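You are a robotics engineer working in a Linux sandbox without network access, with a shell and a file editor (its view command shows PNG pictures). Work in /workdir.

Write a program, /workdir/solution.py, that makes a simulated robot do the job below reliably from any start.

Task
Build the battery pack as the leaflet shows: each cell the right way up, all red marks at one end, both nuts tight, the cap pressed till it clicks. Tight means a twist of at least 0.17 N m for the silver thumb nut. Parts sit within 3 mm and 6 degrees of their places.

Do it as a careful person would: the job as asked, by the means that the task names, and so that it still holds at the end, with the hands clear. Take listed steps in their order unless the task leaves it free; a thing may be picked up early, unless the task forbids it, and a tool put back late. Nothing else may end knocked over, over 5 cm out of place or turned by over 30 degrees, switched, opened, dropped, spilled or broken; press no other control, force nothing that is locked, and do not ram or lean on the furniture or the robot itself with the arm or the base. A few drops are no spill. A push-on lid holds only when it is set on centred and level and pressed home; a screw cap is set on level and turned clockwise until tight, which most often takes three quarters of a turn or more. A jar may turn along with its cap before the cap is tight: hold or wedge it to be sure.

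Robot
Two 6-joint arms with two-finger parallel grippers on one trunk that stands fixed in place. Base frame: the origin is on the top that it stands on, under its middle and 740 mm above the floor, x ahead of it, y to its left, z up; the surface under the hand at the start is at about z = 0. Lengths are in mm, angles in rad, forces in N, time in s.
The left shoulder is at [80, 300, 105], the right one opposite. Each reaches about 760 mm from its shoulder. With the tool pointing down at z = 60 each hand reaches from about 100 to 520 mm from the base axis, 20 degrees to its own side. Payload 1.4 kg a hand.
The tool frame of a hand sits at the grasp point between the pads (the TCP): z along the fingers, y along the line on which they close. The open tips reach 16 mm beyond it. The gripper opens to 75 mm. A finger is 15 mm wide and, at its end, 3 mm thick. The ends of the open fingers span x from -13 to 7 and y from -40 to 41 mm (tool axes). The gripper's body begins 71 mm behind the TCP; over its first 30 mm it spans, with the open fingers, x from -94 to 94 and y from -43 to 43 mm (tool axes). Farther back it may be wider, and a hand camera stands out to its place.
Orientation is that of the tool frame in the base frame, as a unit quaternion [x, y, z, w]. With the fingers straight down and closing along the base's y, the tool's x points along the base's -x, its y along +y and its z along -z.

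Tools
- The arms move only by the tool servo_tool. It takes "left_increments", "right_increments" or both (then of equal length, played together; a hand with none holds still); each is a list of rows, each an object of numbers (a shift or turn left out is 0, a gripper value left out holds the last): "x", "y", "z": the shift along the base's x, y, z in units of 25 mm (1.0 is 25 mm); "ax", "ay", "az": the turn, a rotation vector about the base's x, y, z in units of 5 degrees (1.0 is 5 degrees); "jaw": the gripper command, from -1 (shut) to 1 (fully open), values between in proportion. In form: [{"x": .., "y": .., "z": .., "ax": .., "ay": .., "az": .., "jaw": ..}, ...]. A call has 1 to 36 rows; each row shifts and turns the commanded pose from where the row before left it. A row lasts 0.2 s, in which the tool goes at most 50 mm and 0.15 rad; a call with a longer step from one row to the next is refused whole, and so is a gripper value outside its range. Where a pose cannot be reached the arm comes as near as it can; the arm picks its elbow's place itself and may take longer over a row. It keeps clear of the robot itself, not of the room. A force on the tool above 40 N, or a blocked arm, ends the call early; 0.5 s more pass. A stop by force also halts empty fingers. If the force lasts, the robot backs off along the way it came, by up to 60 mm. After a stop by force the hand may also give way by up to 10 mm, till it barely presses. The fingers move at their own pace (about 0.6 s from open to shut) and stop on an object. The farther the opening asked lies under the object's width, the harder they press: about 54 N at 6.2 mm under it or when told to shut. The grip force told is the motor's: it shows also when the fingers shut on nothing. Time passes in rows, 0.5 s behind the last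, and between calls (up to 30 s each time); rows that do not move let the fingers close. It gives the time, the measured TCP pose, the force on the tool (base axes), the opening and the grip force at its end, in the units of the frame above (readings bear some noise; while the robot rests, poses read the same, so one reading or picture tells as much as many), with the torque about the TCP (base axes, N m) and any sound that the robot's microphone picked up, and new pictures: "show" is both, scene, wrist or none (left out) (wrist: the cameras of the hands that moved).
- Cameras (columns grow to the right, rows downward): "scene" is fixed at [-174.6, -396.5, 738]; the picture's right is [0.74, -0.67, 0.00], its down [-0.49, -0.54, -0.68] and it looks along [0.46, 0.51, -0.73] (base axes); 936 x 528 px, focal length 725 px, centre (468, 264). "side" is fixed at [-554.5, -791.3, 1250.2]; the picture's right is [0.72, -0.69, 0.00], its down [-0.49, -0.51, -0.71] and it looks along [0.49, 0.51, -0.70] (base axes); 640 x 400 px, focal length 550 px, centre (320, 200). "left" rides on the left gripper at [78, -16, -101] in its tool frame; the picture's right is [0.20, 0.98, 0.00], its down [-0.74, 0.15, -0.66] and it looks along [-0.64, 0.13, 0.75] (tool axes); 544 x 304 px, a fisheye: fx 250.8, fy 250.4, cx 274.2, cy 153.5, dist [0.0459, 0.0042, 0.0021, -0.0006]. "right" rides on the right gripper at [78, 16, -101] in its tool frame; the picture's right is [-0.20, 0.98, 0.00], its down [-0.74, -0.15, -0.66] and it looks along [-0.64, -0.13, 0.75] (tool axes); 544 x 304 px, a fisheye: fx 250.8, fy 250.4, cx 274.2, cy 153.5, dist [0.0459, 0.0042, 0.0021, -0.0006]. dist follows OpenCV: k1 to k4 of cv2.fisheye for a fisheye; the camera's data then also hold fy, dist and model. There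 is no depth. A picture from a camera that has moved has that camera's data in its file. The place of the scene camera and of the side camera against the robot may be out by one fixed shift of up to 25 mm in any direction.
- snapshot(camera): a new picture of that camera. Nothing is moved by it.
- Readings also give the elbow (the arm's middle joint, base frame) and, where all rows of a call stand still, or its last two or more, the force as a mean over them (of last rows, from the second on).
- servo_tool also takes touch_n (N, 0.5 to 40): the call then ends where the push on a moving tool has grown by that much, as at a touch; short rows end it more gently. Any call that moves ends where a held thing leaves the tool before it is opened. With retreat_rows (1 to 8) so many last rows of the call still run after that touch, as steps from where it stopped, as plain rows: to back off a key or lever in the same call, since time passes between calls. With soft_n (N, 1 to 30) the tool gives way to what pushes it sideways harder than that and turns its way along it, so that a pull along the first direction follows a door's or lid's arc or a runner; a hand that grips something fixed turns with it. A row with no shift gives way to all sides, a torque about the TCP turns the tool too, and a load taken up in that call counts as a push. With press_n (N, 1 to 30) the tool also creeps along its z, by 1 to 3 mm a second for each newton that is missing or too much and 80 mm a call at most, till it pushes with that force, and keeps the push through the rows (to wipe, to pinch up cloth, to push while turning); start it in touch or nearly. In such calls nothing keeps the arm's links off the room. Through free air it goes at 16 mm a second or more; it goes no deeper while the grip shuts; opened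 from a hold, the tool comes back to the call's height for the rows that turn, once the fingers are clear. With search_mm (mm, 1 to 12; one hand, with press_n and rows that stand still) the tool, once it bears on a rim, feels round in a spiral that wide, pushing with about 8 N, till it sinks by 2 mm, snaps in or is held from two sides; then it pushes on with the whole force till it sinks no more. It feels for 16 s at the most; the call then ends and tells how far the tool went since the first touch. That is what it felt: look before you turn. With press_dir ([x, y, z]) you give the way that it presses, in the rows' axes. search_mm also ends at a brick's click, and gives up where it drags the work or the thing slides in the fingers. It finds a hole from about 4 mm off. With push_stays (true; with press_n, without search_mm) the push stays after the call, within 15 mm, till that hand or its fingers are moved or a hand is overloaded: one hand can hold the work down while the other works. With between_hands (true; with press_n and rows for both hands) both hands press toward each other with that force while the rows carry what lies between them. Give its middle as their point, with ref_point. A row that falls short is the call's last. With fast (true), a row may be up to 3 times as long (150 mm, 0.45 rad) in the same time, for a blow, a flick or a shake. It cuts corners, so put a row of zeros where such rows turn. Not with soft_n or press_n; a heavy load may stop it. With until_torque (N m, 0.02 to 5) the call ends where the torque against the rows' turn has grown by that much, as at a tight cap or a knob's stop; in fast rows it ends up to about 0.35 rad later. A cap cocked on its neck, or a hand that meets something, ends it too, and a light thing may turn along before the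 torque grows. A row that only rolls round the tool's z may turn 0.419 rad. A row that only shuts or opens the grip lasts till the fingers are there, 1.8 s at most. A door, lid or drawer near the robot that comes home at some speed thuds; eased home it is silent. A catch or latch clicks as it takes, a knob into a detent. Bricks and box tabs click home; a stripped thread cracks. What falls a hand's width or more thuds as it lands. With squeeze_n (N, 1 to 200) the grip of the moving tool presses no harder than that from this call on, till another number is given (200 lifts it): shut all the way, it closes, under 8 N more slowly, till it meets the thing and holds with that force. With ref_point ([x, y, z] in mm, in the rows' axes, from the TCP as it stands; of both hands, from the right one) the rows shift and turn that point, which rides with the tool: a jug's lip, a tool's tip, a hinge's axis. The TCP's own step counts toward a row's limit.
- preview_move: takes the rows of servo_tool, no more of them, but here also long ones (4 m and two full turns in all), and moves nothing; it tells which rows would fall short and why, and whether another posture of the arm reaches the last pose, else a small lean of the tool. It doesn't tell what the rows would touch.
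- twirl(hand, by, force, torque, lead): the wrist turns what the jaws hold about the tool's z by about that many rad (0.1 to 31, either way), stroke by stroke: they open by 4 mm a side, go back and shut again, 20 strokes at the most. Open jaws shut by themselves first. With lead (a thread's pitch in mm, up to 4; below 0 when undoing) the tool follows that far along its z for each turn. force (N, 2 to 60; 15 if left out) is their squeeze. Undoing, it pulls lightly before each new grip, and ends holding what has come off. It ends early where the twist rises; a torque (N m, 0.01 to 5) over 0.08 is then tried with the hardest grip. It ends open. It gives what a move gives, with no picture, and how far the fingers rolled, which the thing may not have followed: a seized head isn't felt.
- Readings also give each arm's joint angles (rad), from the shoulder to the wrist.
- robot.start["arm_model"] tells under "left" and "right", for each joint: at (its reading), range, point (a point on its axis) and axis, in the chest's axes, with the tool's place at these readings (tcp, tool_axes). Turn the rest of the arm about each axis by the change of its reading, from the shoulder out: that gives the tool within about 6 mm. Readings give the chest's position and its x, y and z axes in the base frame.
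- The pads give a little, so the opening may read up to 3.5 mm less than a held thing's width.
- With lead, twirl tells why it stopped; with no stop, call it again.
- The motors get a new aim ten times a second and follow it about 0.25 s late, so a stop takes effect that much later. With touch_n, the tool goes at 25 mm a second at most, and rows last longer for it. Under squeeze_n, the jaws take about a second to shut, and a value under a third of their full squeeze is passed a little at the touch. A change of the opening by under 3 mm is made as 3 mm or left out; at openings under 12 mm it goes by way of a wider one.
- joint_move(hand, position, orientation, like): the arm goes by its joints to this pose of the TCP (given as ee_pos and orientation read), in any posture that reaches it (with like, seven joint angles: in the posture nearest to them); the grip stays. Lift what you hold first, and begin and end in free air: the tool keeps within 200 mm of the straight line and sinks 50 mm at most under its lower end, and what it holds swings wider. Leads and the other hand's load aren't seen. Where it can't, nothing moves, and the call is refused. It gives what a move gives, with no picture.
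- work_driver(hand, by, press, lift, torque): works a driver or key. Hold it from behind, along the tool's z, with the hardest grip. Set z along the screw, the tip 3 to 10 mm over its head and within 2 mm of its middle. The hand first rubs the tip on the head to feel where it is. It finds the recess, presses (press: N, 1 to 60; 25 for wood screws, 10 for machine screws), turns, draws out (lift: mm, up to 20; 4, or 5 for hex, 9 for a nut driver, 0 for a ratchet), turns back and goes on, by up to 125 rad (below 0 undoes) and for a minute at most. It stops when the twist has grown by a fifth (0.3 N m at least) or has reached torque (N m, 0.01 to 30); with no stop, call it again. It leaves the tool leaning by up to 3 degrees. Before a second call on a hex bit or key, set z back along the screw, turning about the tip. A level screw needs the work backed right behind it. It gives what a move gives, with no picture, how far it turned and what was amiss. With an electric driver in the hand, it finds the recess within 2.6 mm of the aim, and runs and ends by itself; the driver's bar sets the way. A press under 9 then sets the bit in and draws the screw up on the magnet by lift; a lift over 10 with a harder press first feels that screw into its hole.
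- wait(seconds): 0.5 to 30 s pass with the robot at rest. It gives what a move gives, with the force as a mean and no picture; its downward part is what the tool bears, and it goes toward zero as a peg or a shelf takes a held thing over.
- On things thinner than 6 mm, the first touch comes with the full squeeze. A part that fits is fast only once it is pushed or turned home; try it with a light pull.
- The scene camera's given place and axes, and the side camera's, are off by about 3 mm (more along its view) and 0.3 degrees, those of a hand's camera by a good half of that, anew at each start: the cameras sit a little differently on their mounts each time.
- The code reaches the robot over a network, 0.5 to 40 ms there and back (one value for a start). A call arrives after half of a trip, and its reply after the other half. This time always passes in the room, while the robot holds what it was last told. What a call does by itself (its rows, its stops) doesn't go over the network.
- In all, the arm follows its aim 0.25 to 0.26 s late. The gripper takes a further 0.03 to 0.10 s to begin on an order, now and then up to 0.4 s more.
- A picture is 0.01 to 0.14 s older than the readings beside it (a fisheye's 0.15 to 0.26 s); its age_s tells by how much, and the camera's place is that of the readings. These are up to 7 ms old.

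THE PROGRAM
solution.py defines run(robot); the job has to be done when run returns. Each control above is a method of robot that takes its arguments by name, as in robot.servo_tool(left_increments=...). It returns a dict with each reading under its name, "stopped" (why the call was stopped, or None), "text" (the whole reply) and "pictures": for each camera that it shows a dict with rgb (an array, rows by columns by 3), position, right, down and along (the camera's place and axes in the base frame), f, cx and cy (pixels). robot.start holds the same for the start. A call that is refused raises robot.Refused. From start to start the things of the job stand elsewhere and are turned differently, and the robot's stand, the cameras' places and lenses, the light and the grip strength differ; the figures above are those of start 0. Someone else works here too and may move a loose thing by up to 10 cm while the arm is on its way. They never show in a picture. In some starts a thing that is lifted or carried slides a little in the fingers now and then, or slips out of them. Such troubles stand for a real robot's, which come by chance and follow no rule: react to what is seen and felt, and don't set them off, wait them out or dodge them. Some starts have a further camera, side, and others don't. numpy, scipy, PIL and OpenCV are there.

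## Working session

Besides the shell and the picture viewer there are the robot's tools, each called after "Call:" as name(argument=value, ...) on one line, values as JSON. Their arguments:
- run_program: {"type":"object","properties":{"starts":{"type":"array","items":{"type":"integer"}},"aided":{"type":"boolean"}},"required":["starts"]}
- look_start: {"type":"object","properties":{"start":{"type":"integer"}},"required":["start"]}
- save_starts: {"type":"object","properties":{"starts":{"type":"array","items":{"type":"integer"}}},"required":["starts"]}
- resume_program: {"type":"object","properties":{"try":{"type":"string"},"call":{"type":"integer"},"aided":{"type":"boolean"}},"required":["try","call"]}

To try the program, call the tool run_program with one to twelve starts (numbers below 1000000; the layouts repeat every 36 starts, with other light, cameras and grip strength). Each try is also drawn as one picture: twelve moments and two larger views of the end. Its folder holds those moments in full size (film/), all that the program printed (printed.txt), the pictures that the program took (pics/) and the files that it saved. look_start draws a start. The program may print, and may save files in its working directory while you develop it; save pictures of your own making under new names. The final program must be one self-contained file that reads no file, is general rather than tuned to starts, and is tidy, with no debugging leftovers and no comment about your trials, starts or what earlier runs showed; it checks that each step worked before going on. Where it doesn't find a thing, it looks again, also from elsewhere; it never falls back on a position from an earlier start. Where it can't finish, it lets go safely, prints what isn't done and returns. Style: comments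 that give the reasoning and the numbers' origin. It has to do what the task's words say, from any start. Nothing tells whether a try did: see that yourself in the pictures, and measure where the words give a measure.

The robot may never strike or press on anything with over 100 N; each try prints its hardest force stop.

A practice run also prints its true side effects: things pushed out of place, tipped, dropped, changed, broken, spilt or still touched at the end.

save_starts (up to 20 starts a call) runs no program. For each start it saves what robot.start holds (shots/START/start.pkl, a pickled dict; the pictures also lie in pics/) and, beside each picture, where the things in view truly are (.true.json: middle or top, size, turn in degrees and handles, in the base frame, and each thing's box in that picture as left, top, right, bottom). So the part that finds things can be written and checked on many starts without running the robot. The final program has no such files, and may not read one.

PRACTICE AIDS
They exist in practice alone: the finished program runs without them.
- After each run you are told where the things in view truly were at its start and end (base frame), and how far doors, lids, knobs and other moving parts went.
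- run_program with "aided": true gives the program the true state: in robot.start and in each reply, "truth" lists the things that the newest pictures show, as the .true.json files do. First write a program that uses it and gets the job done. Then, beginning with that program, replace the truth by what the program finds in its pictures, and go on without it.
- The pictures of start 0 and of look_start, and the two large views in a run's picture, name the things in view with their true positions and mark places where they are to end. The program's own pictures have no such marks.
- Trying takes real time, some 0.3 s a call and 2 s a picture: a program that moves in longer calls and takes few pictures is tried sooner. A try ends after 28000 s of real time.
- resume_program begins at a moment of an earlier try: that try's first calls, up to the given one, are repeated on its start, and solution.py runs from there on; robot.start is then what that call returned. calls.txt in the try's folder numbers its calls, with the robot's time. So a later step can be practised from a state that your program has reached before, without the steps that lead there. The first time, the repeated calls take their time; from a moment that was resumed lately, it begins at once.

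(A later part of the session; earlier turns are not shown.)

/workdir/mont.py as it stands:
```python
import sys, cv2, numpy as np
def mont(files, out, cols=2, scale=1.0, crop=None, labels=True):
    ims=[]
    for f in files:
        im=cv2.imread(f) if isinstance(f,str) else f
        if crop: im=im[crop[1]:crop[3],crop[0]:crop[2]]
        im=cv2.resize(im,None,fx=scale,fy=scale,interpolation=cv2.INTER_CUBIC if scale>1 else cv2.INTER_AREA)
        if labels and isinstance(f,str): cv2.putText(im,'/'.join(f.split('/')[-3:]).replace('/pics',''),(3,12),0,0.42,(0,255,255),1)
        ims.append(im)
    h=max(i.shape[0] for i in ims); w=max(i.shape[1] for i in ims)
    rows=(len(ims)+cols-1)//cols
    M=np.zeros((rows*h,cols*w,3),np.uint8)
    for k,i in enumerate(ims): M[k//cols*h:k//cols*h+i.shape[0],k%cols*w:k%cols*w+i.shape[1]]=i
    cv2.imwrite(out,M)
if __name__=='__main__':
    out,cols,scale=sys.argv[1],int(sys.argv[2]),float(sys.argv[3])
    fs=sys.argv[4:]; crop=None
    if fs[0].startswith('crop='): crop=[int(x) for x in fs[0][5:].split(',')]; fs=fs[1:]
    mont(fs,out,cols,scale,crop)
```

View /workdir/v/b.png

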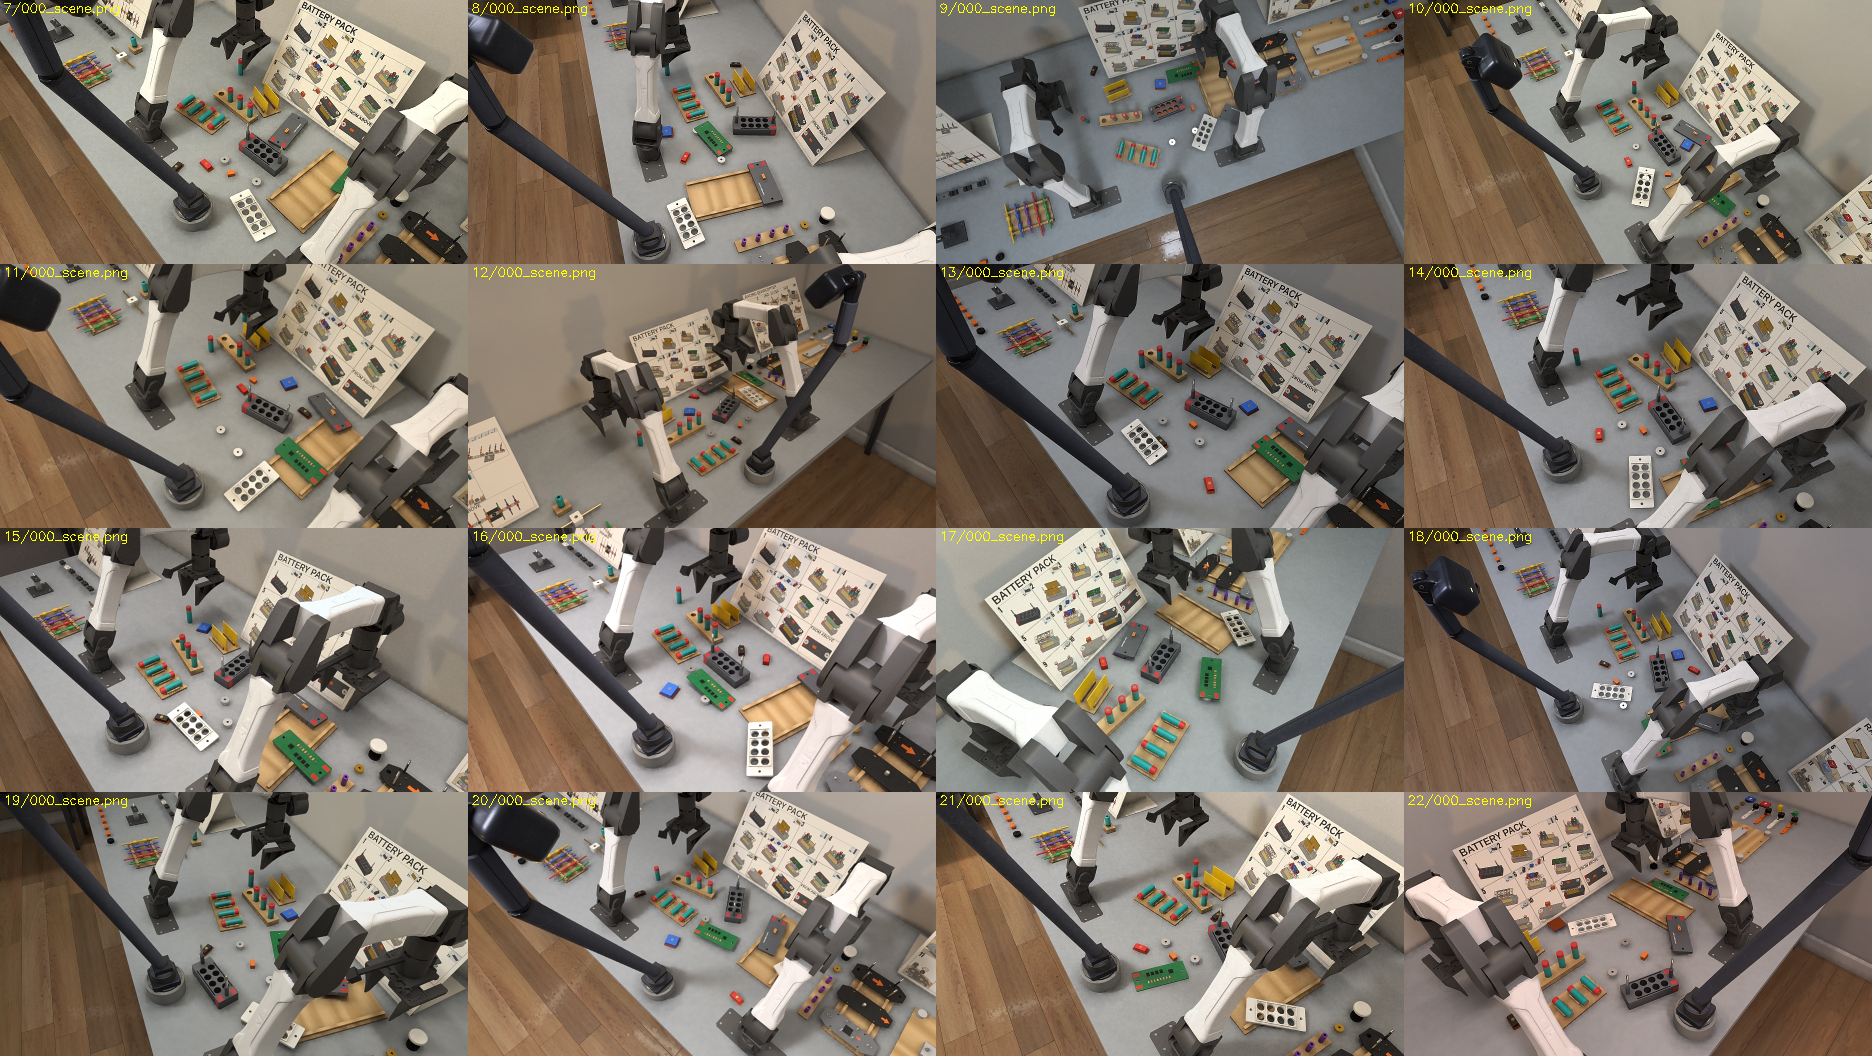

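```bash
cd /workdir; python3 -c "
import json
for s in (19,22):
    for t in json.load(open('shots/%d/pics/000_scene.true.json'%s))['things']:
        if 'teal' not in t['name']: print(s,t)
"
python3 mont.py v/b.png 4 0.5 shots/{23,24,25,26,27,28,29,30,31,32,33,34,35}/pics/000_scene.png
python3 mont.py v/a.png 1 4 crop=590,60,936,320 shots/8/pics/000_scene.png
```

```text
19 {'name': 'cell case', 'centre': [118.0, -36.0, 51.0], 'size': [140.0, 58.0, 102.0], 'yaw': 100.0, 'tilt': 0, 'foot_top_z': [0.0, 103.0], 'box': [383, 304, 477, 436]}
19 {'name': 'yellow side panel', 'centre': [435.0, 226.0, 31.0], 'size': [90.0, 2.0, 50.0], 'yaw': -90.0, 'tilt': 2, 'foot_top_z': [6.0, 56.0], 'box': [538, 167, 568, 223]}
19 {'name': 'yellow side panel', 'centre': [475.0, 226.0, 31.0], 'size': [90.0, 2.0, 50.0], 'yaw': -90.0, 'tilt': 2, 'foot_top_z': [6.0, 56.0], 'box': [559, 162, 590, 216]}
19 {'name': 'white cell frame', 'centre': [198.0, -204.0, 19.0], 'size': [140.0, 58.0, 10.0], 'yaw': -57.0, 'tilt': 2, 'foot_top_z': [11.0, 26.0], 'box': [481, 419, 610, 515]}
19 {'name': 'blue bridge plate', 'centre': [430.0, 124.0, 6.0], 'size': [44.0, 45.0, 12.0], 'yaw': 6.0, 'tilt': 0, 'foot_top_z': [0.0, 12.0], 'box': [560, 233, 598, 261]}
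19 {'name': 'black contact plate', 'centre': [140.0, 86.0, 6.0], 'size': [20.0, 45.0, 12.0], 'yaw': 122.0, 'tilt': 0, 'foot_top_z': [0.0, 12.0], 'box': [399, 304, 428, 330]}
19 {'name': 'green balance board', 'centre': [344.0, 9.0, 3.0], 'size': [140.0, 58.0, 5.0], 'yaw': 71.0, 'tilt': 0, 'foot_top_z': [0.0, 5.0], 'box': [539, 277, 576, 338]}
19 {'name': 'grey pack cover', 'centre': [358.0, -151.0, 23.0], 'size': [140.0, 58.0, 18.0], 'yaw': 146.0, 'tilt': 15, 'foot_top_z': [0.0, 47.0], 'box': [655, 373, 697, 408]}
22 {'name': 'cell case', 'centre': [136.0, 4.0, 51.0], 'size': [140.0, 58.0, 102.0], 'yaw': 66.0, 'tilt': 0, 'foot_top_z': [0.0, 103.0], 'box': [432, 332, 550, 436]}
22 {'name': 'yellow side panel', 'centre': [459.0, 144.0, 31.0], 'size': [90.0, 2.0, 50.0], 'yaw': -87.0, 'tilt': 2, 'foot_top_z': [6.0, 56.0], 'box': [250, 288, 274, 317]}
22 {'name': 'yellow side panel', 'centre': [499.0, 146.0, 31.0], 'size': [90.0, 2.0, 50.0], 'yaw': -87.0, 'tilt': 2, 'foot_top_z': [6.0, 56.0], 'box': [238, 275, 254, 299]}
22 {'name': 'white cell frame', 'centre': [421.0, -65.0, 5.0], 'size': [140.0, 58.0, 10.0], 'yaw': 60.0, 'tilt': 0, 'foot_top_z': [0.0, 11.0], 'box': [328, 242, 425, 290]}
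22 {'name': 'blue bridge plate', 'centre': [498.0, 8.0, 6.0], 'size': [44.0, 45.0, 12.0], 'yaw': -97.0, 'tilt': 180, 'foot_top_z': [0.0, 12.0], 'box': [286, 250, 325, 281]}
22 {'name': 'black contact plate', 'centre': [325.0, 286.0, 6.0], 'size': [20.0, 45.0, 12.0], 'yaw': -100.0, 'tilt': 0, 'foot_top_z': [0.0, 12.0], 'box': [205, 443, 234, 477]}
22 {'name': 'green balance board', 'centre': [353.0, -349.0, 6.0], 'size': [140.0, 58.0, 5.0], 'yaw': -176.0, 'tilt': 6, 'foot_top_z': [0.0, 12.0], 'box': [485, 171, 571, 218]}
22 {'name': 'grey pack cover', 'centre': [195.0, -202.0, 18.0], 'size': [140.0, 58.0, 18.0], 'yaw': 137.0, 'tilt': 12, 'foot_top_z': [0.0, 35.0], 'box': [523, 246, 578, 324]}
```

View /workdir/v/b.png

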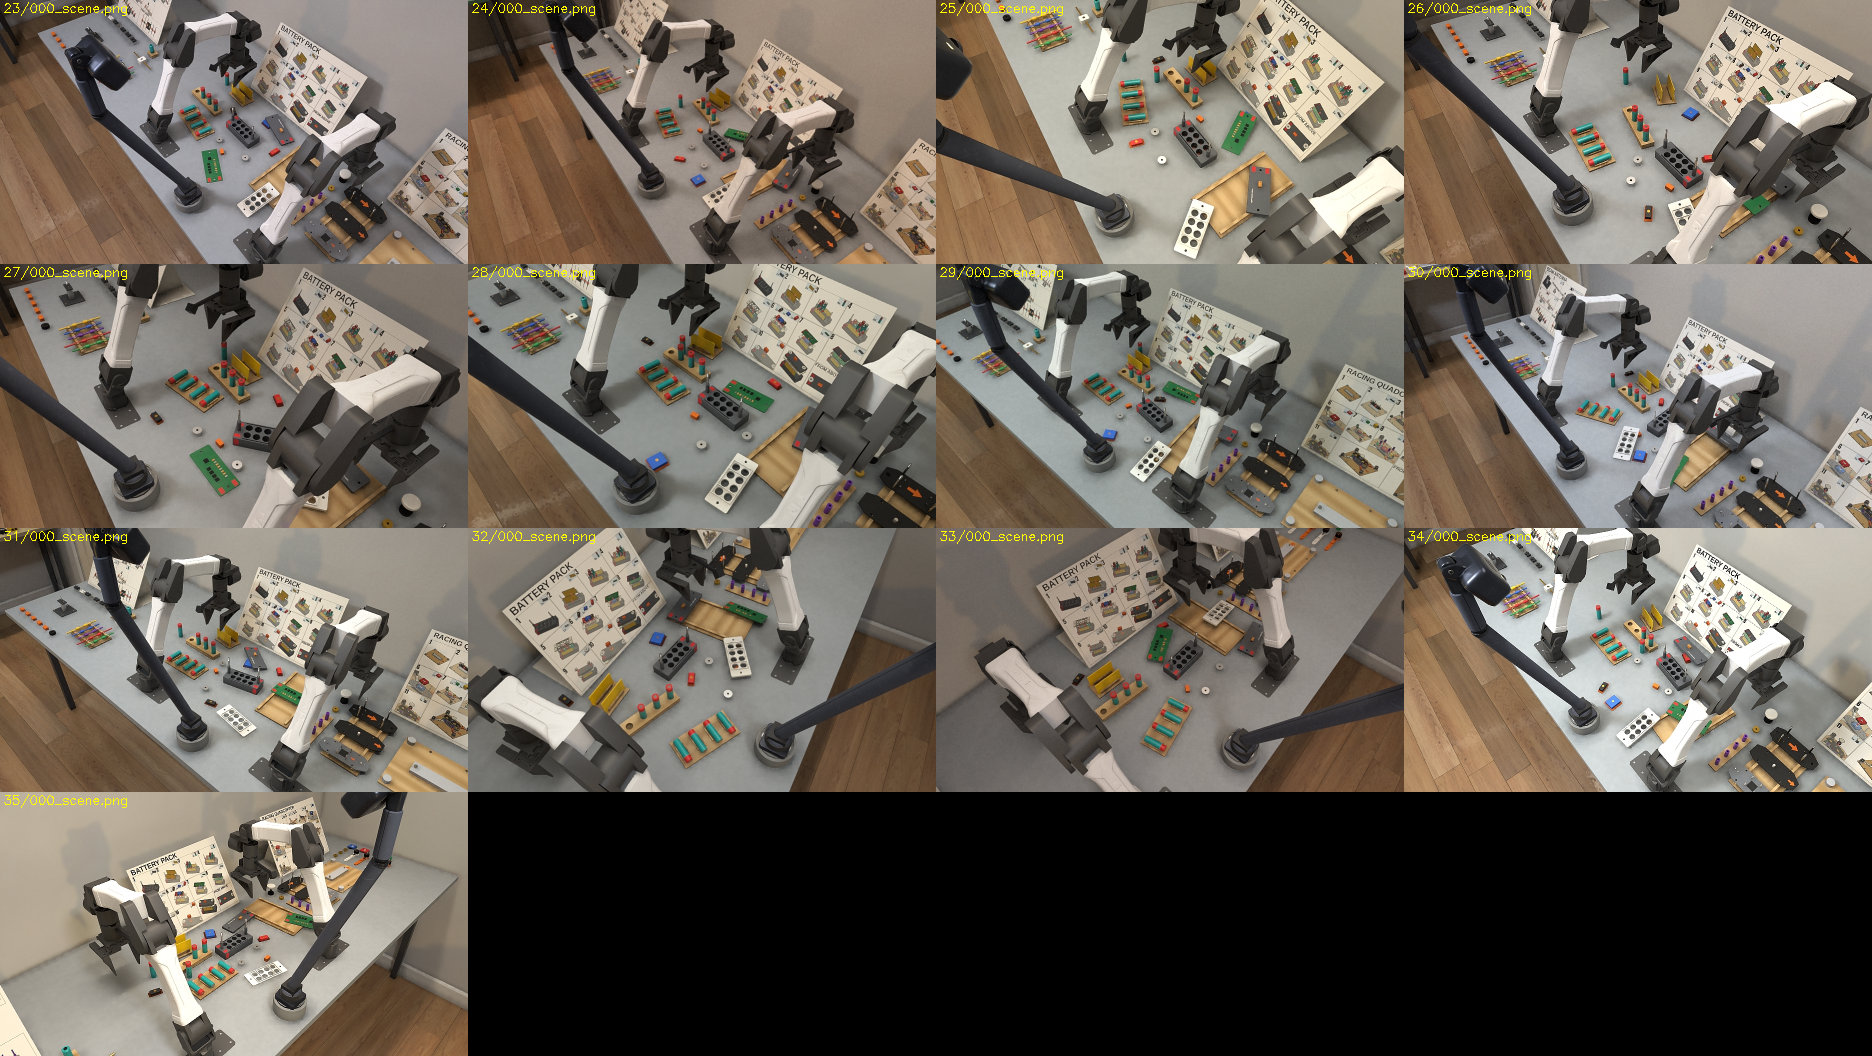

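View /workdir/v/a.png

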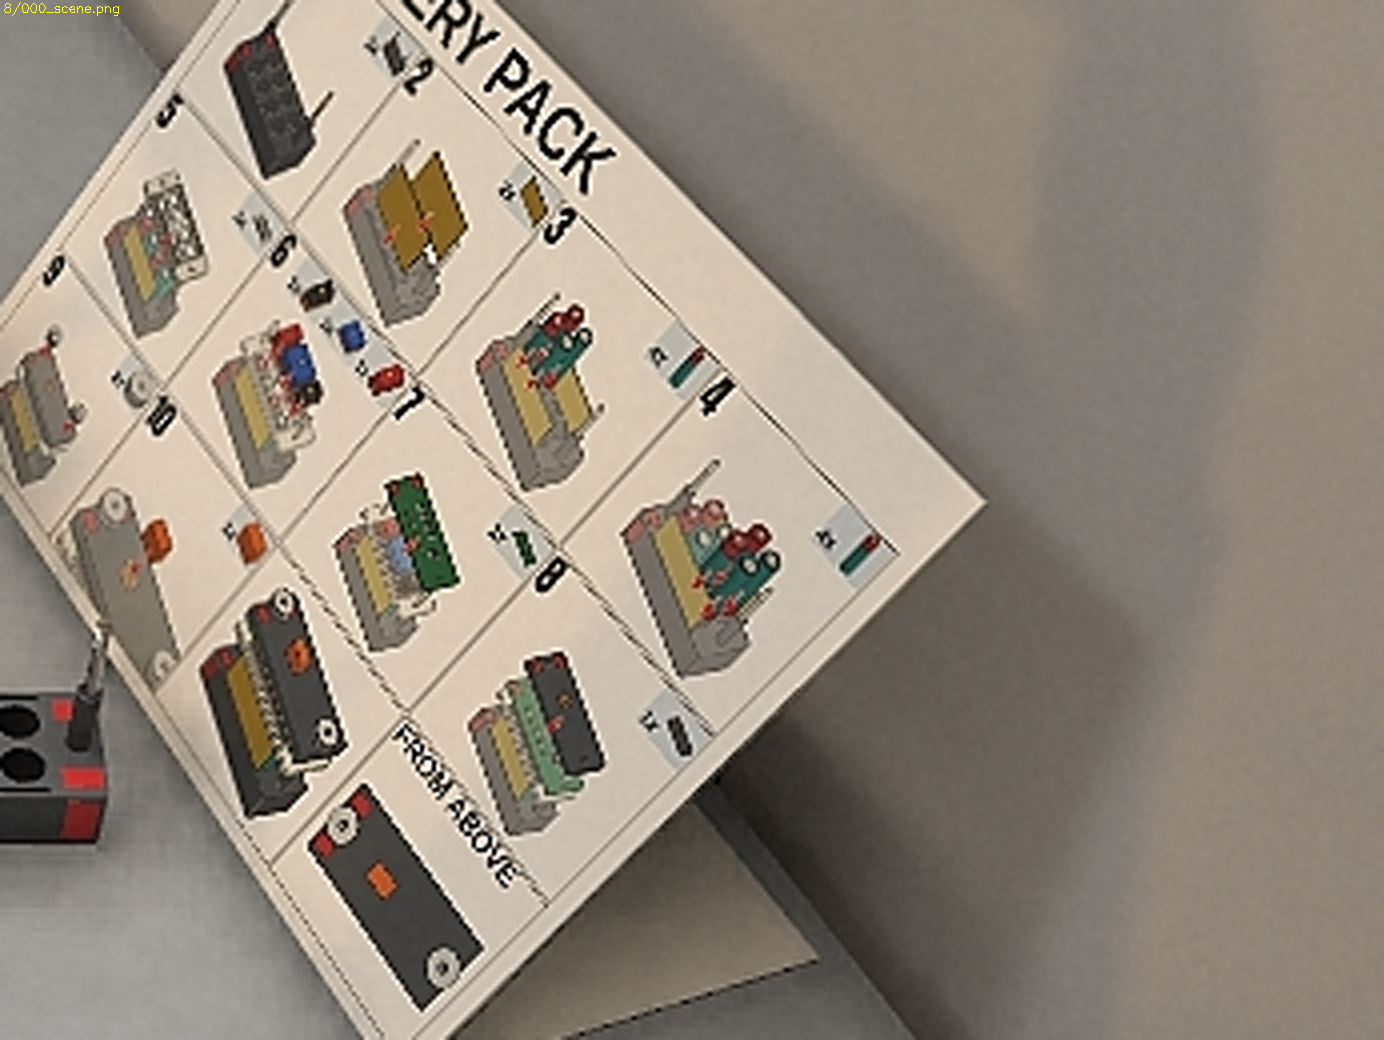

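```bash
cd /workdir; cat > solution.py <<'E'
import numpy as np, pickle, time, os, sys
from scipy.spatial.transform import Rotation as Rot
def run(robot):
    print(os.getcwd(), sys.version, os.cpu_count(), [m for m in dir(robot) if not m.startswith('_')])
    log=[robot.start]
    def show(tag,r,h):
        print(tag, r['t'], r[h+'_ee_pos'], r[h+'_orientation'], r[h+'_contact_force'], r[h+'_joint angles'], r['stopped'])
        log.append(r)
    t0=time.time()
    r=robot.servo_tool(right_increments=[dict(z=1)]*4,left_increments=[dict(z=1)]*4); show('up100',r,'right')
    print(r['text']); print(r.keys())
    r=robot.wait(seconds=1); show('wait',r,'right')
    for i in range(3):
        r=robot.servo_tool(right_increments=[dict(z=0)]*2); show('zero',r,'right')
    for i in range(6):
        r=robot.servo_tool(right_increments=[dict(y=0.04)]); show('y1',r,'right')
    for i in range(6):
        r=robot.servo_tool(right_increments=[dict(y=-0.04)]); show('y-1',r,'right')
    for i in range(6):
        r=robot.servo_tool(right_increments=[dict(x=0.04)]); show('x1',r,'right')
    for i in range(6):
        r=robot.servo_tool(right_increments=[dict(x=-0.04)]); show('x-1',r,'right')
    print('time',time.time()-t0); t0=time.time()
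    r=robot.servo_tool(right_increments=[dict(y=1.5,x=-0.3)]*8,show='wrist'); show('y300',r,'right')
    print('time',time.time()-t0); t0=time.time()
    print(r['text'])
    r=robot.snapshot(camera='right'); print(r.keys()); print(r['text']); log.append(r)
    print('time',time.time()-t0); t0=time.time()
    r=robot.servo_tool(right_increments=[dict(ay=1)]*6,show='wrist'); show('tilt',r,'right')
    r=robot.preview_move(right_increments=[dict(x=20)]); print(r)
    print('time',time.time()-t0); t0=time.time()
    a=np.random.rand(1000,1000); 
    for i in range(10): a@a
    print('matmul',time.time()-t0)
    pickle.dump(log,open('log.pkl','wb'))
E
python3 -c "
import numpy as np,time
a=np.random.rand(1000,1000);t0=time.time()
for i in range(10): a@a
print(time.time()-t0)"; which gcc g++ cc; python3 -m pip list 2>/dev/null
```

```text
0.12424302101135254
which: no gcc in (/usr/local/sbin:/usr/local/bin:/usr/sbin:/usr/bin:/sbin:/bin)
which: no g++ in (/usr/local/sbin:/usr/local/bin:/usr/sbin:/usr/bin:/sbin:/bin)
which: no cc in (/usr/local/sbin:/usr/local/bin:/usr/sbin:/usr/bin:/sbin:/bin)
```

Call:
run_program(starts=[0], aided=true)

```text
start 0: the program ran to its end; ended at 25 s after 33 calls; force stops 0; side effects: none; picture: runs/003_start0/film.png
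truly, at the start (base frame, mm): cell case middle [363.0, -66.0, 51.0], turned 156.0 degrees; teal cell middle [263.0, 347.0, 33.0], turned 28.0 degrees; teal cell middle [308.0, 136.0, 39.0], turned -90.0 degrees; teal cell middle [200.0, 256.0, 15.0], turned -86.0 degrees; teal cell middle [203.0, 211.0, 15.0], turned -86.0 degrees; teal cell middle [308.0, 91.0, 39.0], turned -90.0 degrees; teal cell middle [308.0, 46.0, 39.0], turned -90.0 degrees; teal cell middle [206.0, 164.0, 15.0], turned -86.0 degrees; teal cell middle [209.0, 121.0, 15.0], turned -86.0 degrees; yellow side panel middle [401.0, 248.0, 31.0], turned -83.0 degrees; yellow side panel middle [440.0, 253.0, 31.0], turned -83.0 degrees; white cell frame middle [177.0, -175.0, 5.0], turned -97.0 degrees; red contact plate middle [484.0, -59.0, 6.0], turned -120.0 degrees; blue bridge plate middle [464.0, 29.0, 6.0], turned 177.0 degrees; black contact plate middle [385.0, 151.0, 6.0], turned 66.0 degrees; green balance board middle [156.0, 8.0, 10.0], turned 11.0 degrees
truly, at the end (base frame, mm): cell case middle [363.0, -66.0, 51.0], turned 156.0 degrees; teal cell middle [263.0, 347.0, 33.0], turned 28.0 degrees; teal cell middle [308.0, 136.0, 39.0], turned -90.0 degrees; teal cell middle [200.0, 256.0, 15.0], turned -86.0 degrees; teal cell middle [203.0, 211.0, 15.0], turned -86.0 degrees; teal cell middle [308.0, 91.0, 39.0], turned -90.0 degrees; teal cell middle [308.0, 46.0, 39.0], turned -90.0 degrees; teal cell middle [206.0, 164.0, 15.0], turned -86.0 degrees; teal cell middle [209.0, 121.0, 15.0], turned -86.0 degrees; yellow side panel middle [401.0, 248.0, 31.0], turned -83.0 degrees; yellow side panel middle [440.0, 253.0, 31.0], turned -83.0 degrees; white cell frame middle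 [177.0, -175.0, 5.0], turned -97.0 degrees; red contact plate middle [484.0, -59.0, 6.0], turned -120.0 degrees; blue bridge plate middle [464.0, 29.0, 6.0], turned 177.0 degrees; black contact plate middle [385.0, 151.0, 6.0], turned 66.0 degrees; green balance board middle [156.0, 8.0, 10.0], turned 11.0 degrees
reaches the last pose from here)', 'right hand would fall short': 'row 1 (row 1: joint 4 at its end (1 is at the shoulder); short by 496.0 mm and 0.0 rad; no clear posture reaches the last pose from here)', 'truth': [{'name': 'cell case', 'centre': [363.0, -66.0, 51.0], 'size': [140.0, 58.0, 102.0], 'yaw': 156.0, 'tilt': 0, 'foot_top_z': [0.0, 103.0]}, {'name': 'teal cell', 'centre': [263.0, 347.0, 33.0], 'size': [18.0, 18.0, 65.0], 'yaw': 28.0, 'tilt': 0, 'foot_top_z': [0.0, 65.0]}, {'name': 'teal cell', 'centre': [308.0, 136.0, 39.0], 'size': [18.0, 18.0, 65.0], 'yaw': -90.0, 'tilt': 0, 'foot_top_z': [6.0, 71.0]}, {'name': 'teal cell', 'centre': [200.0, 256.0, 15.0], 'size': [18.0, 18.0, 65.0], 'yaw': -86.0, 'tilt': 90, 'foot_top_z': [5.0, 25.0]}, {'name': 'teal cell', 'centre': [203.0, 211.0, 15.0], 'size': [18.0, 18.0, 65.0], 'yaw': -86.0, 'tilt': 90, 'foot_top_z': [5.0, 25.0]}, {'name': 'teal cell', 'centre': [308.0, 91.0, 39.0], 'size': [18.0, 18.0, 65.0], 'yaw': -90.0, 'tilt': 0, 'foot_top_z': [6.0, 71.0]}, {'name': 'teal cell', 'centre': [308.0, 46.0, 39.0], 'size': [18.0, 18.0, 65.0], 'yaw': -90.0, 'tilt': 0, 'foot_top_z': [6.0, 71.0]}, {'name': 'teal cell', 'centre': [206.0, 164.0, 15.0], 'size': [18.0, 18.0, 65.0], 'yaw': -86.0, 'tilt': 90, 'foot_top_z': [5.0, 25.0]}, {'name': 'teal cell', 'centre': [209.0, 121.0, 15.0], 'size': [18.0, 18.0, 65.0], 'yaw': -86.0, 'tilt': 90, 'foot_top_z': [5.0, 25.0]}, {'name': 'yellow side panel', 'centre': [401.0,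 248.0, 31.0], 'size': [90.0, 2.0, 50.0], 'yaw': -83.0, 'tilt': 2, 'foot_top_z': [6.0, 56.0]}, {'name': 'yellow side panel', 'centre': [440.0, 253.0, 31.0], 'size': [90.0, 2.0, 50.0], 'yaw': -83.0, 'tilt': 2, 'foot_top_z': [6.0, 56.0]}, {'name': 'white cell frame', 'centre': [177.0, -175.0, 5.0], 'size': [140.0, 58.0, 10.0], 'yaw': -97.0, 'tilt': 0, 'foot_top_z': [0.0, 11.0]}, {'name': 'red contact plate', 'centre': [484.0, -59.0, 6.0], 'size': [20.0, 45.0, 12.0], 'yaw': -120.0, 'tilt': 0, 'foot_top_z': [0.0, 12.0]}, {'name': 'blue bridge plate', 'centre': [464.0, 29.0, 6.0], 'size': [44.0, 45.0, 12.0], 'yaw': 177.0, 'tilt': 0, 'foot_top_z': [0.0, 12.0]}, {'name': 'black contact plate', 'centre': [385.0, 151.0, 6.0], 'size': [20.0, 45.0, 12.0], 'yaw': 66.0, 'tilt': 0, 'foot_top_z': [0.0, 12.0]}, {'name': 'green balance board', 'centre': [156.0, 8.0, 10.0], 'size': [140.0, 58.0, 5.0], 'yaw': 11.0, 'tilt': 6, 'foot_top_z': [0.0, 19.0]}], 'pictures': {}}
time 1.1108248233795166
matmul 0.25229692459106445
```

```bash
cd /workdir; ls -R runs/003_start0; cut -c1-260 runs/003_start0/printed.txt; head -5 runs/003_start0/calls.txt
```

```text
runs/003_start0:
calls.txt
film
film.png
log.pkl
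pics
printed.txt
solution.py

runs/003_start0/film:
00_0s.png
01_0s.png
02_5s.png
03_5s.png
04_10s.png
05_10s.png
06_15s.png
07_15s.png
08_20s.png
09_20s.png
10_25s.png
11_25s.png

runs/003_start0/pics:
000_left.json
000_left.png
000_right.json
000_right.png
000_scene.json
000_scene.png
000_side.json
000_side.png
034_right.json
034_right.png
035_right.json
035_right.png
036_right.json
036_right.png
/workdir/runs/003_start0 3.13.15 (main, Aug  5 2026, 12:25:43) [GCC 15.3.0] 2 ['Refused', 'start']
up100 0.9 [396.9, -297.1, 146.5] [0.0, 1.0, 0.002, -0.011] [-1.4, 0.4, -1.5] [0.005, 0.463, 0.0, 1.171, 1.529, 1.567, 0.007] None
t: 0.9
left_ee_pos: [399.2, 296.7, 149.1]
left_orientation: [0.0, 1.0, -0.002, -0.001]
left_contact_force: [-0.7, 0.1, -0.4]
left_moment: [0.03, -0.08, -0.02]
left_gripper_width: 75.0
left_grip_force: 0.0
left_joint angles: [0.007, 0.456, 0.0, 1.168, 1.522, 1.567, 0.007]
left_elbow: [196.0, 299.0, 342.0]
left hand out of reach, approached as far as the arm can: row 2 (row 2: joint 4 at its end (1 is at the shoulder); short by 19.0 mm and 0.0 rad)
right_ee_pos: [396.9, -297.1, 146.5]
right_orientation: [0.0, 1.0, 0.002, -0.011]
right_contact_force: [-1.4, 0.4, -1.5]
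right_moment: [-0.02, -0.01, 0.01]
right_gripper_width: 75.0
right_grip_force: 0.0
right_joint angles: [0.005, 0.463, 0.0, 1.171, 1.529, 1.567, 0.007]
right_elbow: [198.0, -298.9, 340.9]
right hand out of reach, approached as far as the arm can: row 2 (row 2: joint 4 at its end (1 is at the shoulder); short by 24.0 mm and 0.0 rad)
left joints allow a turn about the tool's z of: [2.094, -2.094]
right joints allow a turn about the tool's z of: [2.094, -2.094]
chest position: [0.0, -0.2, 105.2]
chest axes: [[1.0, 0.0, 0.0], [0.0, 1.0, 0.0], [0.0, 0.0, 1.0]]
dict_keys(['stopped', 'text', 't', 'left_ee_pos', 'left_orientation', 'left_contact_force', 'left_moment', 'left_gripper_width', 'left_grip_force', 'left_joint angles', 'left_elbow', 'left hand out of reach, approached as far as the arm can', 'right_ee_pos', '
wait 2.5 [396.9, -297.1, 146.4] [0.0, 1.0, 0.002, -0.011] [-1.2, 0.5, -1.2] [0.005, 0.463, 0.0, 1.171, 1.531, 1.567, 0.007] None
zero 3.4 [396.9, -297.1, 146.4] [0.0, 1.0, 0.002, -0.011] [-0.8, 0.5, -0.7] [0.005, 0.463, 0.0, 1.171, 1.531, 1.567, 0.007] None
zero 4.3 [396.9, -297.1, 146.4] [0.0, 1.0, 0.002, -0.011] [-0.2, 0.0, -0.8] [0.005, 0.463, 0.0, 1.171, 1.531, 1.567, 0.007] None
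zero 5.2 [396.9, -297.1, 146.4] [0.0, 1.0, 0.002, -0.011] [-2.5, -0.1, -0.5] [0.005, 0.463, 0.0, 1.171, 1.531, 1.567, 0.007] None
y1 6.0 [397.3, -296.7, 146.8] [0.0, 1.0, 0.002, -0.011] [-2.6, -0.1, -1.1] [0.007, 0.464, 0.0, 1.168, 1.532, 1.567, 0.007] None
y1 6.7 [397.4, -296.1, 146.7] [0.0, 1.0, 0.002, -0.01] [-0.2, 0.2, 0.5] [0.009, 0.464, 0.0, 1.168, 1.531, 1.567, 0.009] None
y1 7.4 [397.3, -294.0, 146.7] [0.0, 1.0, 0.002, -0.01] [-0.8, 0.2, -0.4] [0.014, 0.464, 0.0, 1.168, 1.531, 1.567, 0.014] None
y1 8.1 [397.3, -293.5, 146.6] [0.0, 1.0, 0.002, -0.01] [-0.6, -0.7, 0.2] [0.016, 0.464, 0.0, 1.168, 1.531, 1.567, 0.016] None
y1 8.8 [397.3, -293.2, 146.8] [0.0, 1.0, 0.002, -0.01] [-0.7, -0.2, -0.1] [0.016, 0.464, 0.0, 1.168, 1.531, 1.567, 0.017] None
y1 9.6 [397.4, -292.2, 146.6] [0.0, 1.0, 0.002, -0.01] [0.7, -0.3, -0.3] [0.019, 0.464, 0.0, 1.168, 1.531, 1.567, 0.019] None
y-1 10.3 [397.3, -292.2, 146.6] [0.0, 1.0, 0.002, -0.01] [0.3, -0.2, 0.9] [0.019, 0.464, 0.0, 1.168, 1.531, 1.567, 0.019] None
y-1 11.0 [397.4, -292.6, 146.6] [0.001, 1.0, 0.002, -0.01] [-0.7, 0.0, 0.4] [0.017, 0.464, 0.0, 1.168, 1.531, 1.567, 0.019] None
y-1 11.7 [397.2, -293.4, 146.8] [0.002, 1.0, 0.002, -0.011] [0.3, -0.5, -0.2] [0.016, 0.464, 0.0, 1.168, 1.531, 1.567, 0.019] None
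y-1 12.5 [397.2, -294.1, 146.6] [0.002, 1.0, 0.002, -0.011] [0.2, 0.0, -0.3] [0.014, 0.464, 0.0, 1.168, 1.531, 1.567, 0.017] None
y-1 13.2 [397.3, -295.0, 146.5] [0.002, 1.0, 0.002, -0.012] [-6.6, 0.3, -3.7] [0.012, 0.466, 0.0, 1.166, 1.532, 1.567, 0.016] None
y-1 13.9 [397.2, -295.4, 146.7] [0.002, 1.0, 0.002, -0.011] [-1.0, 0.4, -1.4] [0.01, 0.466, 0.0, 1.166, 1.532, 1.567, 0.014] None
x1 14.6 [398.1, -295.9, 145.9] [0.002, 1.0, 0.002, -0.011] [-2.6, 0.8, -1.8] [0.009, 0.469, 0.0, 1.164, 1.532, 1.567, 0.012] None
x1 15.4 [398.6, -295.4, 145.5] [0.001, 1.0, 0.002, -0.011] [-3.4, 0.7, -2.1] [0.01, 0.471, 0.0, 1.162, 1.532, 1.567, 0.014] None
x1 16.1 [400.0, -295.7, 145.6] [0.002, 1.0, 0.002, -0.011] [-2.6, 0.4, -2.3] [0.009, 0.476, 0.0, 1.154, 1.532, 1.567, 0.012] None
x1 16.8 [400.2, -295.7, 145.3] [0.002, 1.0, 0.002, -0.011] [-0.8, 0.4, -1.0] [0.009, 0.478, 0.0, 1.152, 1.532, 1.567, 0.012] None
x1 17.5 [400.2, -295.7, 145.3] [0.002, 1.0, 0.002, -0.011] [-1.6, -0.1, -0.7] [0.009, 0.478, 0.0, 1.152, 1.532, 1.567, 0.012] None
x1 18.2 [402.2, -295.7, 145.0] [0.002, 1.0, 0.002, -0.011] [-1.8, -0.2, -0.5] [0.009, 0.485, 0.0, 1.143, 1.534, 1.567, 0.012] None
x-1 19.0 [402.3, -295.9, 145.3] [0.002, 1.0, 0.002, -0.011] [5.2, -0.1, 1.7] [0.009, 0.485, 0.0, 1.143, 1.534, 1.567, 0.012] None
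x-1 19.7 [401.9, -295.8, 144.7] [0.002, 1.0, 0.002, -0.011] [0.8, 1.1, 0.5] [0.009, 0.485, 0.0, 1.145, 1.534, 1.567, 0.012] None
x-1 20.4 [399.9, -296.1, 144.3] [0.002, 1.0, 0.002, -0.014] [1.5, 0.1, 0.2] [0.009, 0.482, 0.0, 1.154, 1.534, 1.567, 0.012] None
x-1 21.1 [399.4, -296.2, 145.2] [0.002, 1.0, 0.002, -0.013] [3.5, -0.2, 2.2] [0.007, 0.478, 0.0, 1.155, 1.534, 1.567, 0.012] None
x-1 21.9 [398.3, -295.9, 144.8] [0.002, 1.0, 0.002, -0.013] [1.4, -0.3, 1.1] [0.009, 0.473, 0.0, 1.162, 1.532, 1.567, 0.012] None
x-1 22.6 [397.6, -296.4, 144.8] [0.002, 1.0, 0.002, -0.013] [1.9, 0.4, 0.4] [0.009, 0.469, 0.0, 1.168, 1.531, 1.567, 0.012] None
time 12.057820081710815
y300 24.3 [361.1, -109.7, 144.3] [0.0, 1.0, 0.004, -0.006] [-2.3, -1.0, -1.7] [0.499, 0.508, 0.0, 1.112, 1.531, 1.557, 0.499] None
time 1.4496607780456543
t: 24.3
left_ee_pos: [399.4, 296.8, 149.0]
left_orientation: [0.0, 1.0, -0.002, -0.001]
left_contact_force: [-0.4, 0.5, 0.1]
left_moment: [0.02, -0.05, -0.01]
left_gripper_width: 75.0
left_grip_force: 0.1
left_joint angles: [0.007, 0.456, 0.0, 1.168, 1.522, 1.567, 0.007]
left_elbow: [196.0, 299.0, 342.0]
right_ee_pos: [361.1, -109.7, 144.3]
right_orientation: [0.0, 1.0, 0.004, -0.006]
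right_contact_force: [-2.3, -1.0, -1.7]
right_moment: [0.03, -0.02, 0.02]
right_gripper_width: 75.0
right_grip_force: 0.1
right_joint angles: [0.499, 0.508, 0.0, 1.112, 1.531, 1.557, 0.499]
right_elbow: [189.9, -229.0, 336.1]
right hand out of reach, approached as far as the arm can: row 6 (row 6: joint 4 at its end (1 is at the shoulder); short by 40.0 mm and 0.0 rad)
right joints allow a turn about the tool's z of: [1.571, -0.349]
chest position: [0.0, -0.2, 105.2]
chest axes: [[1.0, 0.0, 0.0], [0.0, 1.0, 0.0], [0.0, 0.0, 1.0]]
dict_keys(['stopped', 'text', 'taken', 'truth', 'pictures'])
taken
time 0.5665888786315918
tilt 25.1 [361.0, -109.8, 143.8] [0.0, 1.0, 0.005, -0.009] [-1.0, -0.6, 0.1] [0.497, 0.51, 0.0, 1.112, 1.531, 1.553, 0.496] None
{'stopped': None, 'text': 'right hand would fall short: row 1 (row 1: joint 4 at its end (1 is at the shoulder); short by 496.0 mm and 0.0 rad; no clear posture reaches the last pose from here)', 'right hand would fall short': 'row 1 (row 1: joint 4 at its end
time 1.1108248233795166
matmul 0.25229692459106445
1 0.9 s servo_tool
2 2.5 s wait
3 3.4 s servo_tool
4 4.3 s servo_tool
5 5.2 s servo_tool
```

```bash
cd /workdir; cat > k0.py <<'E'
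import pickle,numpy as np
from scipy.spatial.transform import Rotation as Rot
np.set_printoptions(precision=3,suppress=True,linewidth=160)
def canon(m):
    P=np.array(m['point']);A=np.array(m['axis']);q=np.array(m['at']);t=np.array(m['tcp']);R=np.array(m['tool_axes']).T
    P=P.copy();A=A.copy()
    for j in range(7):
        if j==2: continue
        r=Rot.from_rotvec(-A[j]/np.linalg.norm(A[j])*q[j]).as_matrix()
        if j in(3,5):
            r=Rot.from_rotvec(-A[j]/np.linalg.norm(A[j])*(q[j]-np.pi/2)).as_matrix()
        P[j+1:]=(P[j+1:]-P[j])@r.T+P[j];A[j+1:]=A[j+1:]@r.T;t=r@(t-P[j])+P[j];R=r@R
    return P,A,t,R
for s in (0,9,22):
    d=pickle.load(open(f'shots/{s}/start.pkl','rb'))
    for h in ('left','right'):
        P,A,t,R=canon(d['arm_model'][h])
        if s==0: print(s,h);print(np.c_[P,A]);print(t);print(R)
        else: print(s,h,t,P[6])
for s in range(36):
    d=pickle.load(open(f'shots/{s}/start.pkl','rb'))
    o=[]
    for h in ('left','right'):
        p=d['pictures'][h];R=Rot.from_quat(d[h+'_orientation']).as_matrix()
        o+=[R.T@(p['position']-d[h+'_ee_pos']),R.T@p['along'],p['f'],p['cx'],p['cy']]
    if s%5==0: print(s,d['chest position'],d['left_ee_pos'],d['right_ee_pos'],*o[:5],p['dist'],p['rgb'].shape,d['pictures']['scene']['f'],d['pictures']['scene']['rgb'].shape)
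E
python3 k0.py
```

```text
0 left
[[ 60.    300.    -40.9     0.      0.     -1.   ]
 [ 80.    300.019   0.     -0.      1.      0.   ]
 [ 80.    300.019   0.      0.      0.      0.   ]
 [ 79.957 299.995 263.974  -0.      1.     -0.   ]
 [325.009 299.989 324.074  -0.      1.     -0.   ]
 [399.098 300.016 363.539  -0.     -0.      1.   ]
 [434.327 299.973 324.078  -1.     -0.     -0.   ]]
[565.357 300.007 280.074]
[[ 0. -0.  1.]
 [ 0.  1.  0.]
 [-1. -0.  0.]]
0 right
[[  60.    -300.     -40.9      0.       0.       1.   ]
 [  80.    -300.008    0.       0.       1.       0.   ]
 [  80.    -300.008    0.       0.       0.       0.   ]
 [  79.966 -299.941  263.993    0.       1.      -0.   ]
 [ 324.956 -300.002  324.029    0.       1.      -0.   ]
 [ 398.987 -300.005  363.599   -0.      -0.      -1.   ]
 [ 434.298 -299.985  324.063    1.       0.      -0.   ]]
[ 565.269 -299.972  280.082]
[[-0. -0.  1.]
 [ 0.  1.  0.]
 [-1. -0. -0.]]
9 left [565.255 299.986 280.039] [434.314 299.982 324.111]
9 right [ 565.337 -300.006  280.074] [ 434.312 -300.004  324.117]
22 left [565.271 300.014 279.942] [434.253 300.039 323.923]
22 right [ 565.275 -300.026  280.   ] [ 434.228 -300.017  323.946]
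0 [0.0, -0.2, 105.2] [398.3, 297.2, 115.7] [398.0, -297.4, 120.6] [  78.029  -16.603 -100.879] [-0.643  0.134  0.754] 250.8 274.2 153.5 [ 0.046  0.004  0.002 -0.001] (304, 544, 3) 725.3 (528, 936, 3)
5 [0.2, -0.1, 105.0] [394.7, 296.4, 114.1] [398.0, -296.9, 120.4] [  77.036  -15.959 -100.676] [-0.644  0.133  0.753] 250.8 274.2 153.5 [ 0.046  0.004  0.002 -0.001] (304, 544, 3) 725.3 (528, 936, 3)
10 [0.0, 0.1, 105.1] [398.0, 297.1, 112.7] [397.5, -298.5, 119.1] [  77.42   -16.702 -100.239] [-0.644  0.133  0.753] 250.8 274.2 153.5 [ 0.046  0.004  0.002 -0.001] (304, 544, 3) 725.3 (528, 936, 3)
15 [-0.1, -0.1, 105.1] [398.2, 297.1, 116.4] [397.3, -297.1, 122.0] [  77.023  -16.503 -100.597] [-0.642  0.132  0.755] 250.8 274.2 153.5 [ 0.046  0.004  0.002 -0.001] (304, 544, 3) 725.3 (528, 936, 3)
20 [0.0, -0.0, 104.9] [396.5, 296.8, 114.6] [396.9, -297.3, 122.2] [  78.011  -16.46  -100.641] [-0.642  0.134  0.755] 250.8 274.2 153.5 [ 0.046  0.004  0.002 -0.001] (304, 544, 3) 601.1 (528, 936, 3)
25 [0.0, 0.2, 105.0] [397.9, 296.9, 104.4] [396.7, -297.0, 122.0] [  78.53   -16.609 -100.652] [-0.643  0.135  0.754] 250.8 274.2 153.5 [ 0.046  0.004  0.002 -0.001] (304, 544, 3) 706.6 (528, 936, 3)
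30 [0.1, 0.1, 105.0] [397.4, 296.5, 112.5] [397.6, -296.7, 119.4] [  78.001  -16.36  -100.644] [-0.644  0.133  0.754] 250.8 274.2 153.5 [ 0.046  0.004  0.002 -0.001] (304, 544, 3) 725.3 (528, 936, 3)
35 [0.2, -0.1, 105.1] [398.7, 297.1, 113.3] [397.4, -297.3, 121.2] [  77.022  -15.702 -100.499] [-0.644  0.132  0.753] 250.8 274.2 153.5 [ 0.046  0.004  0.002 -0.001] (304, 544, 3) 725.3 (528, 936, 3)
```

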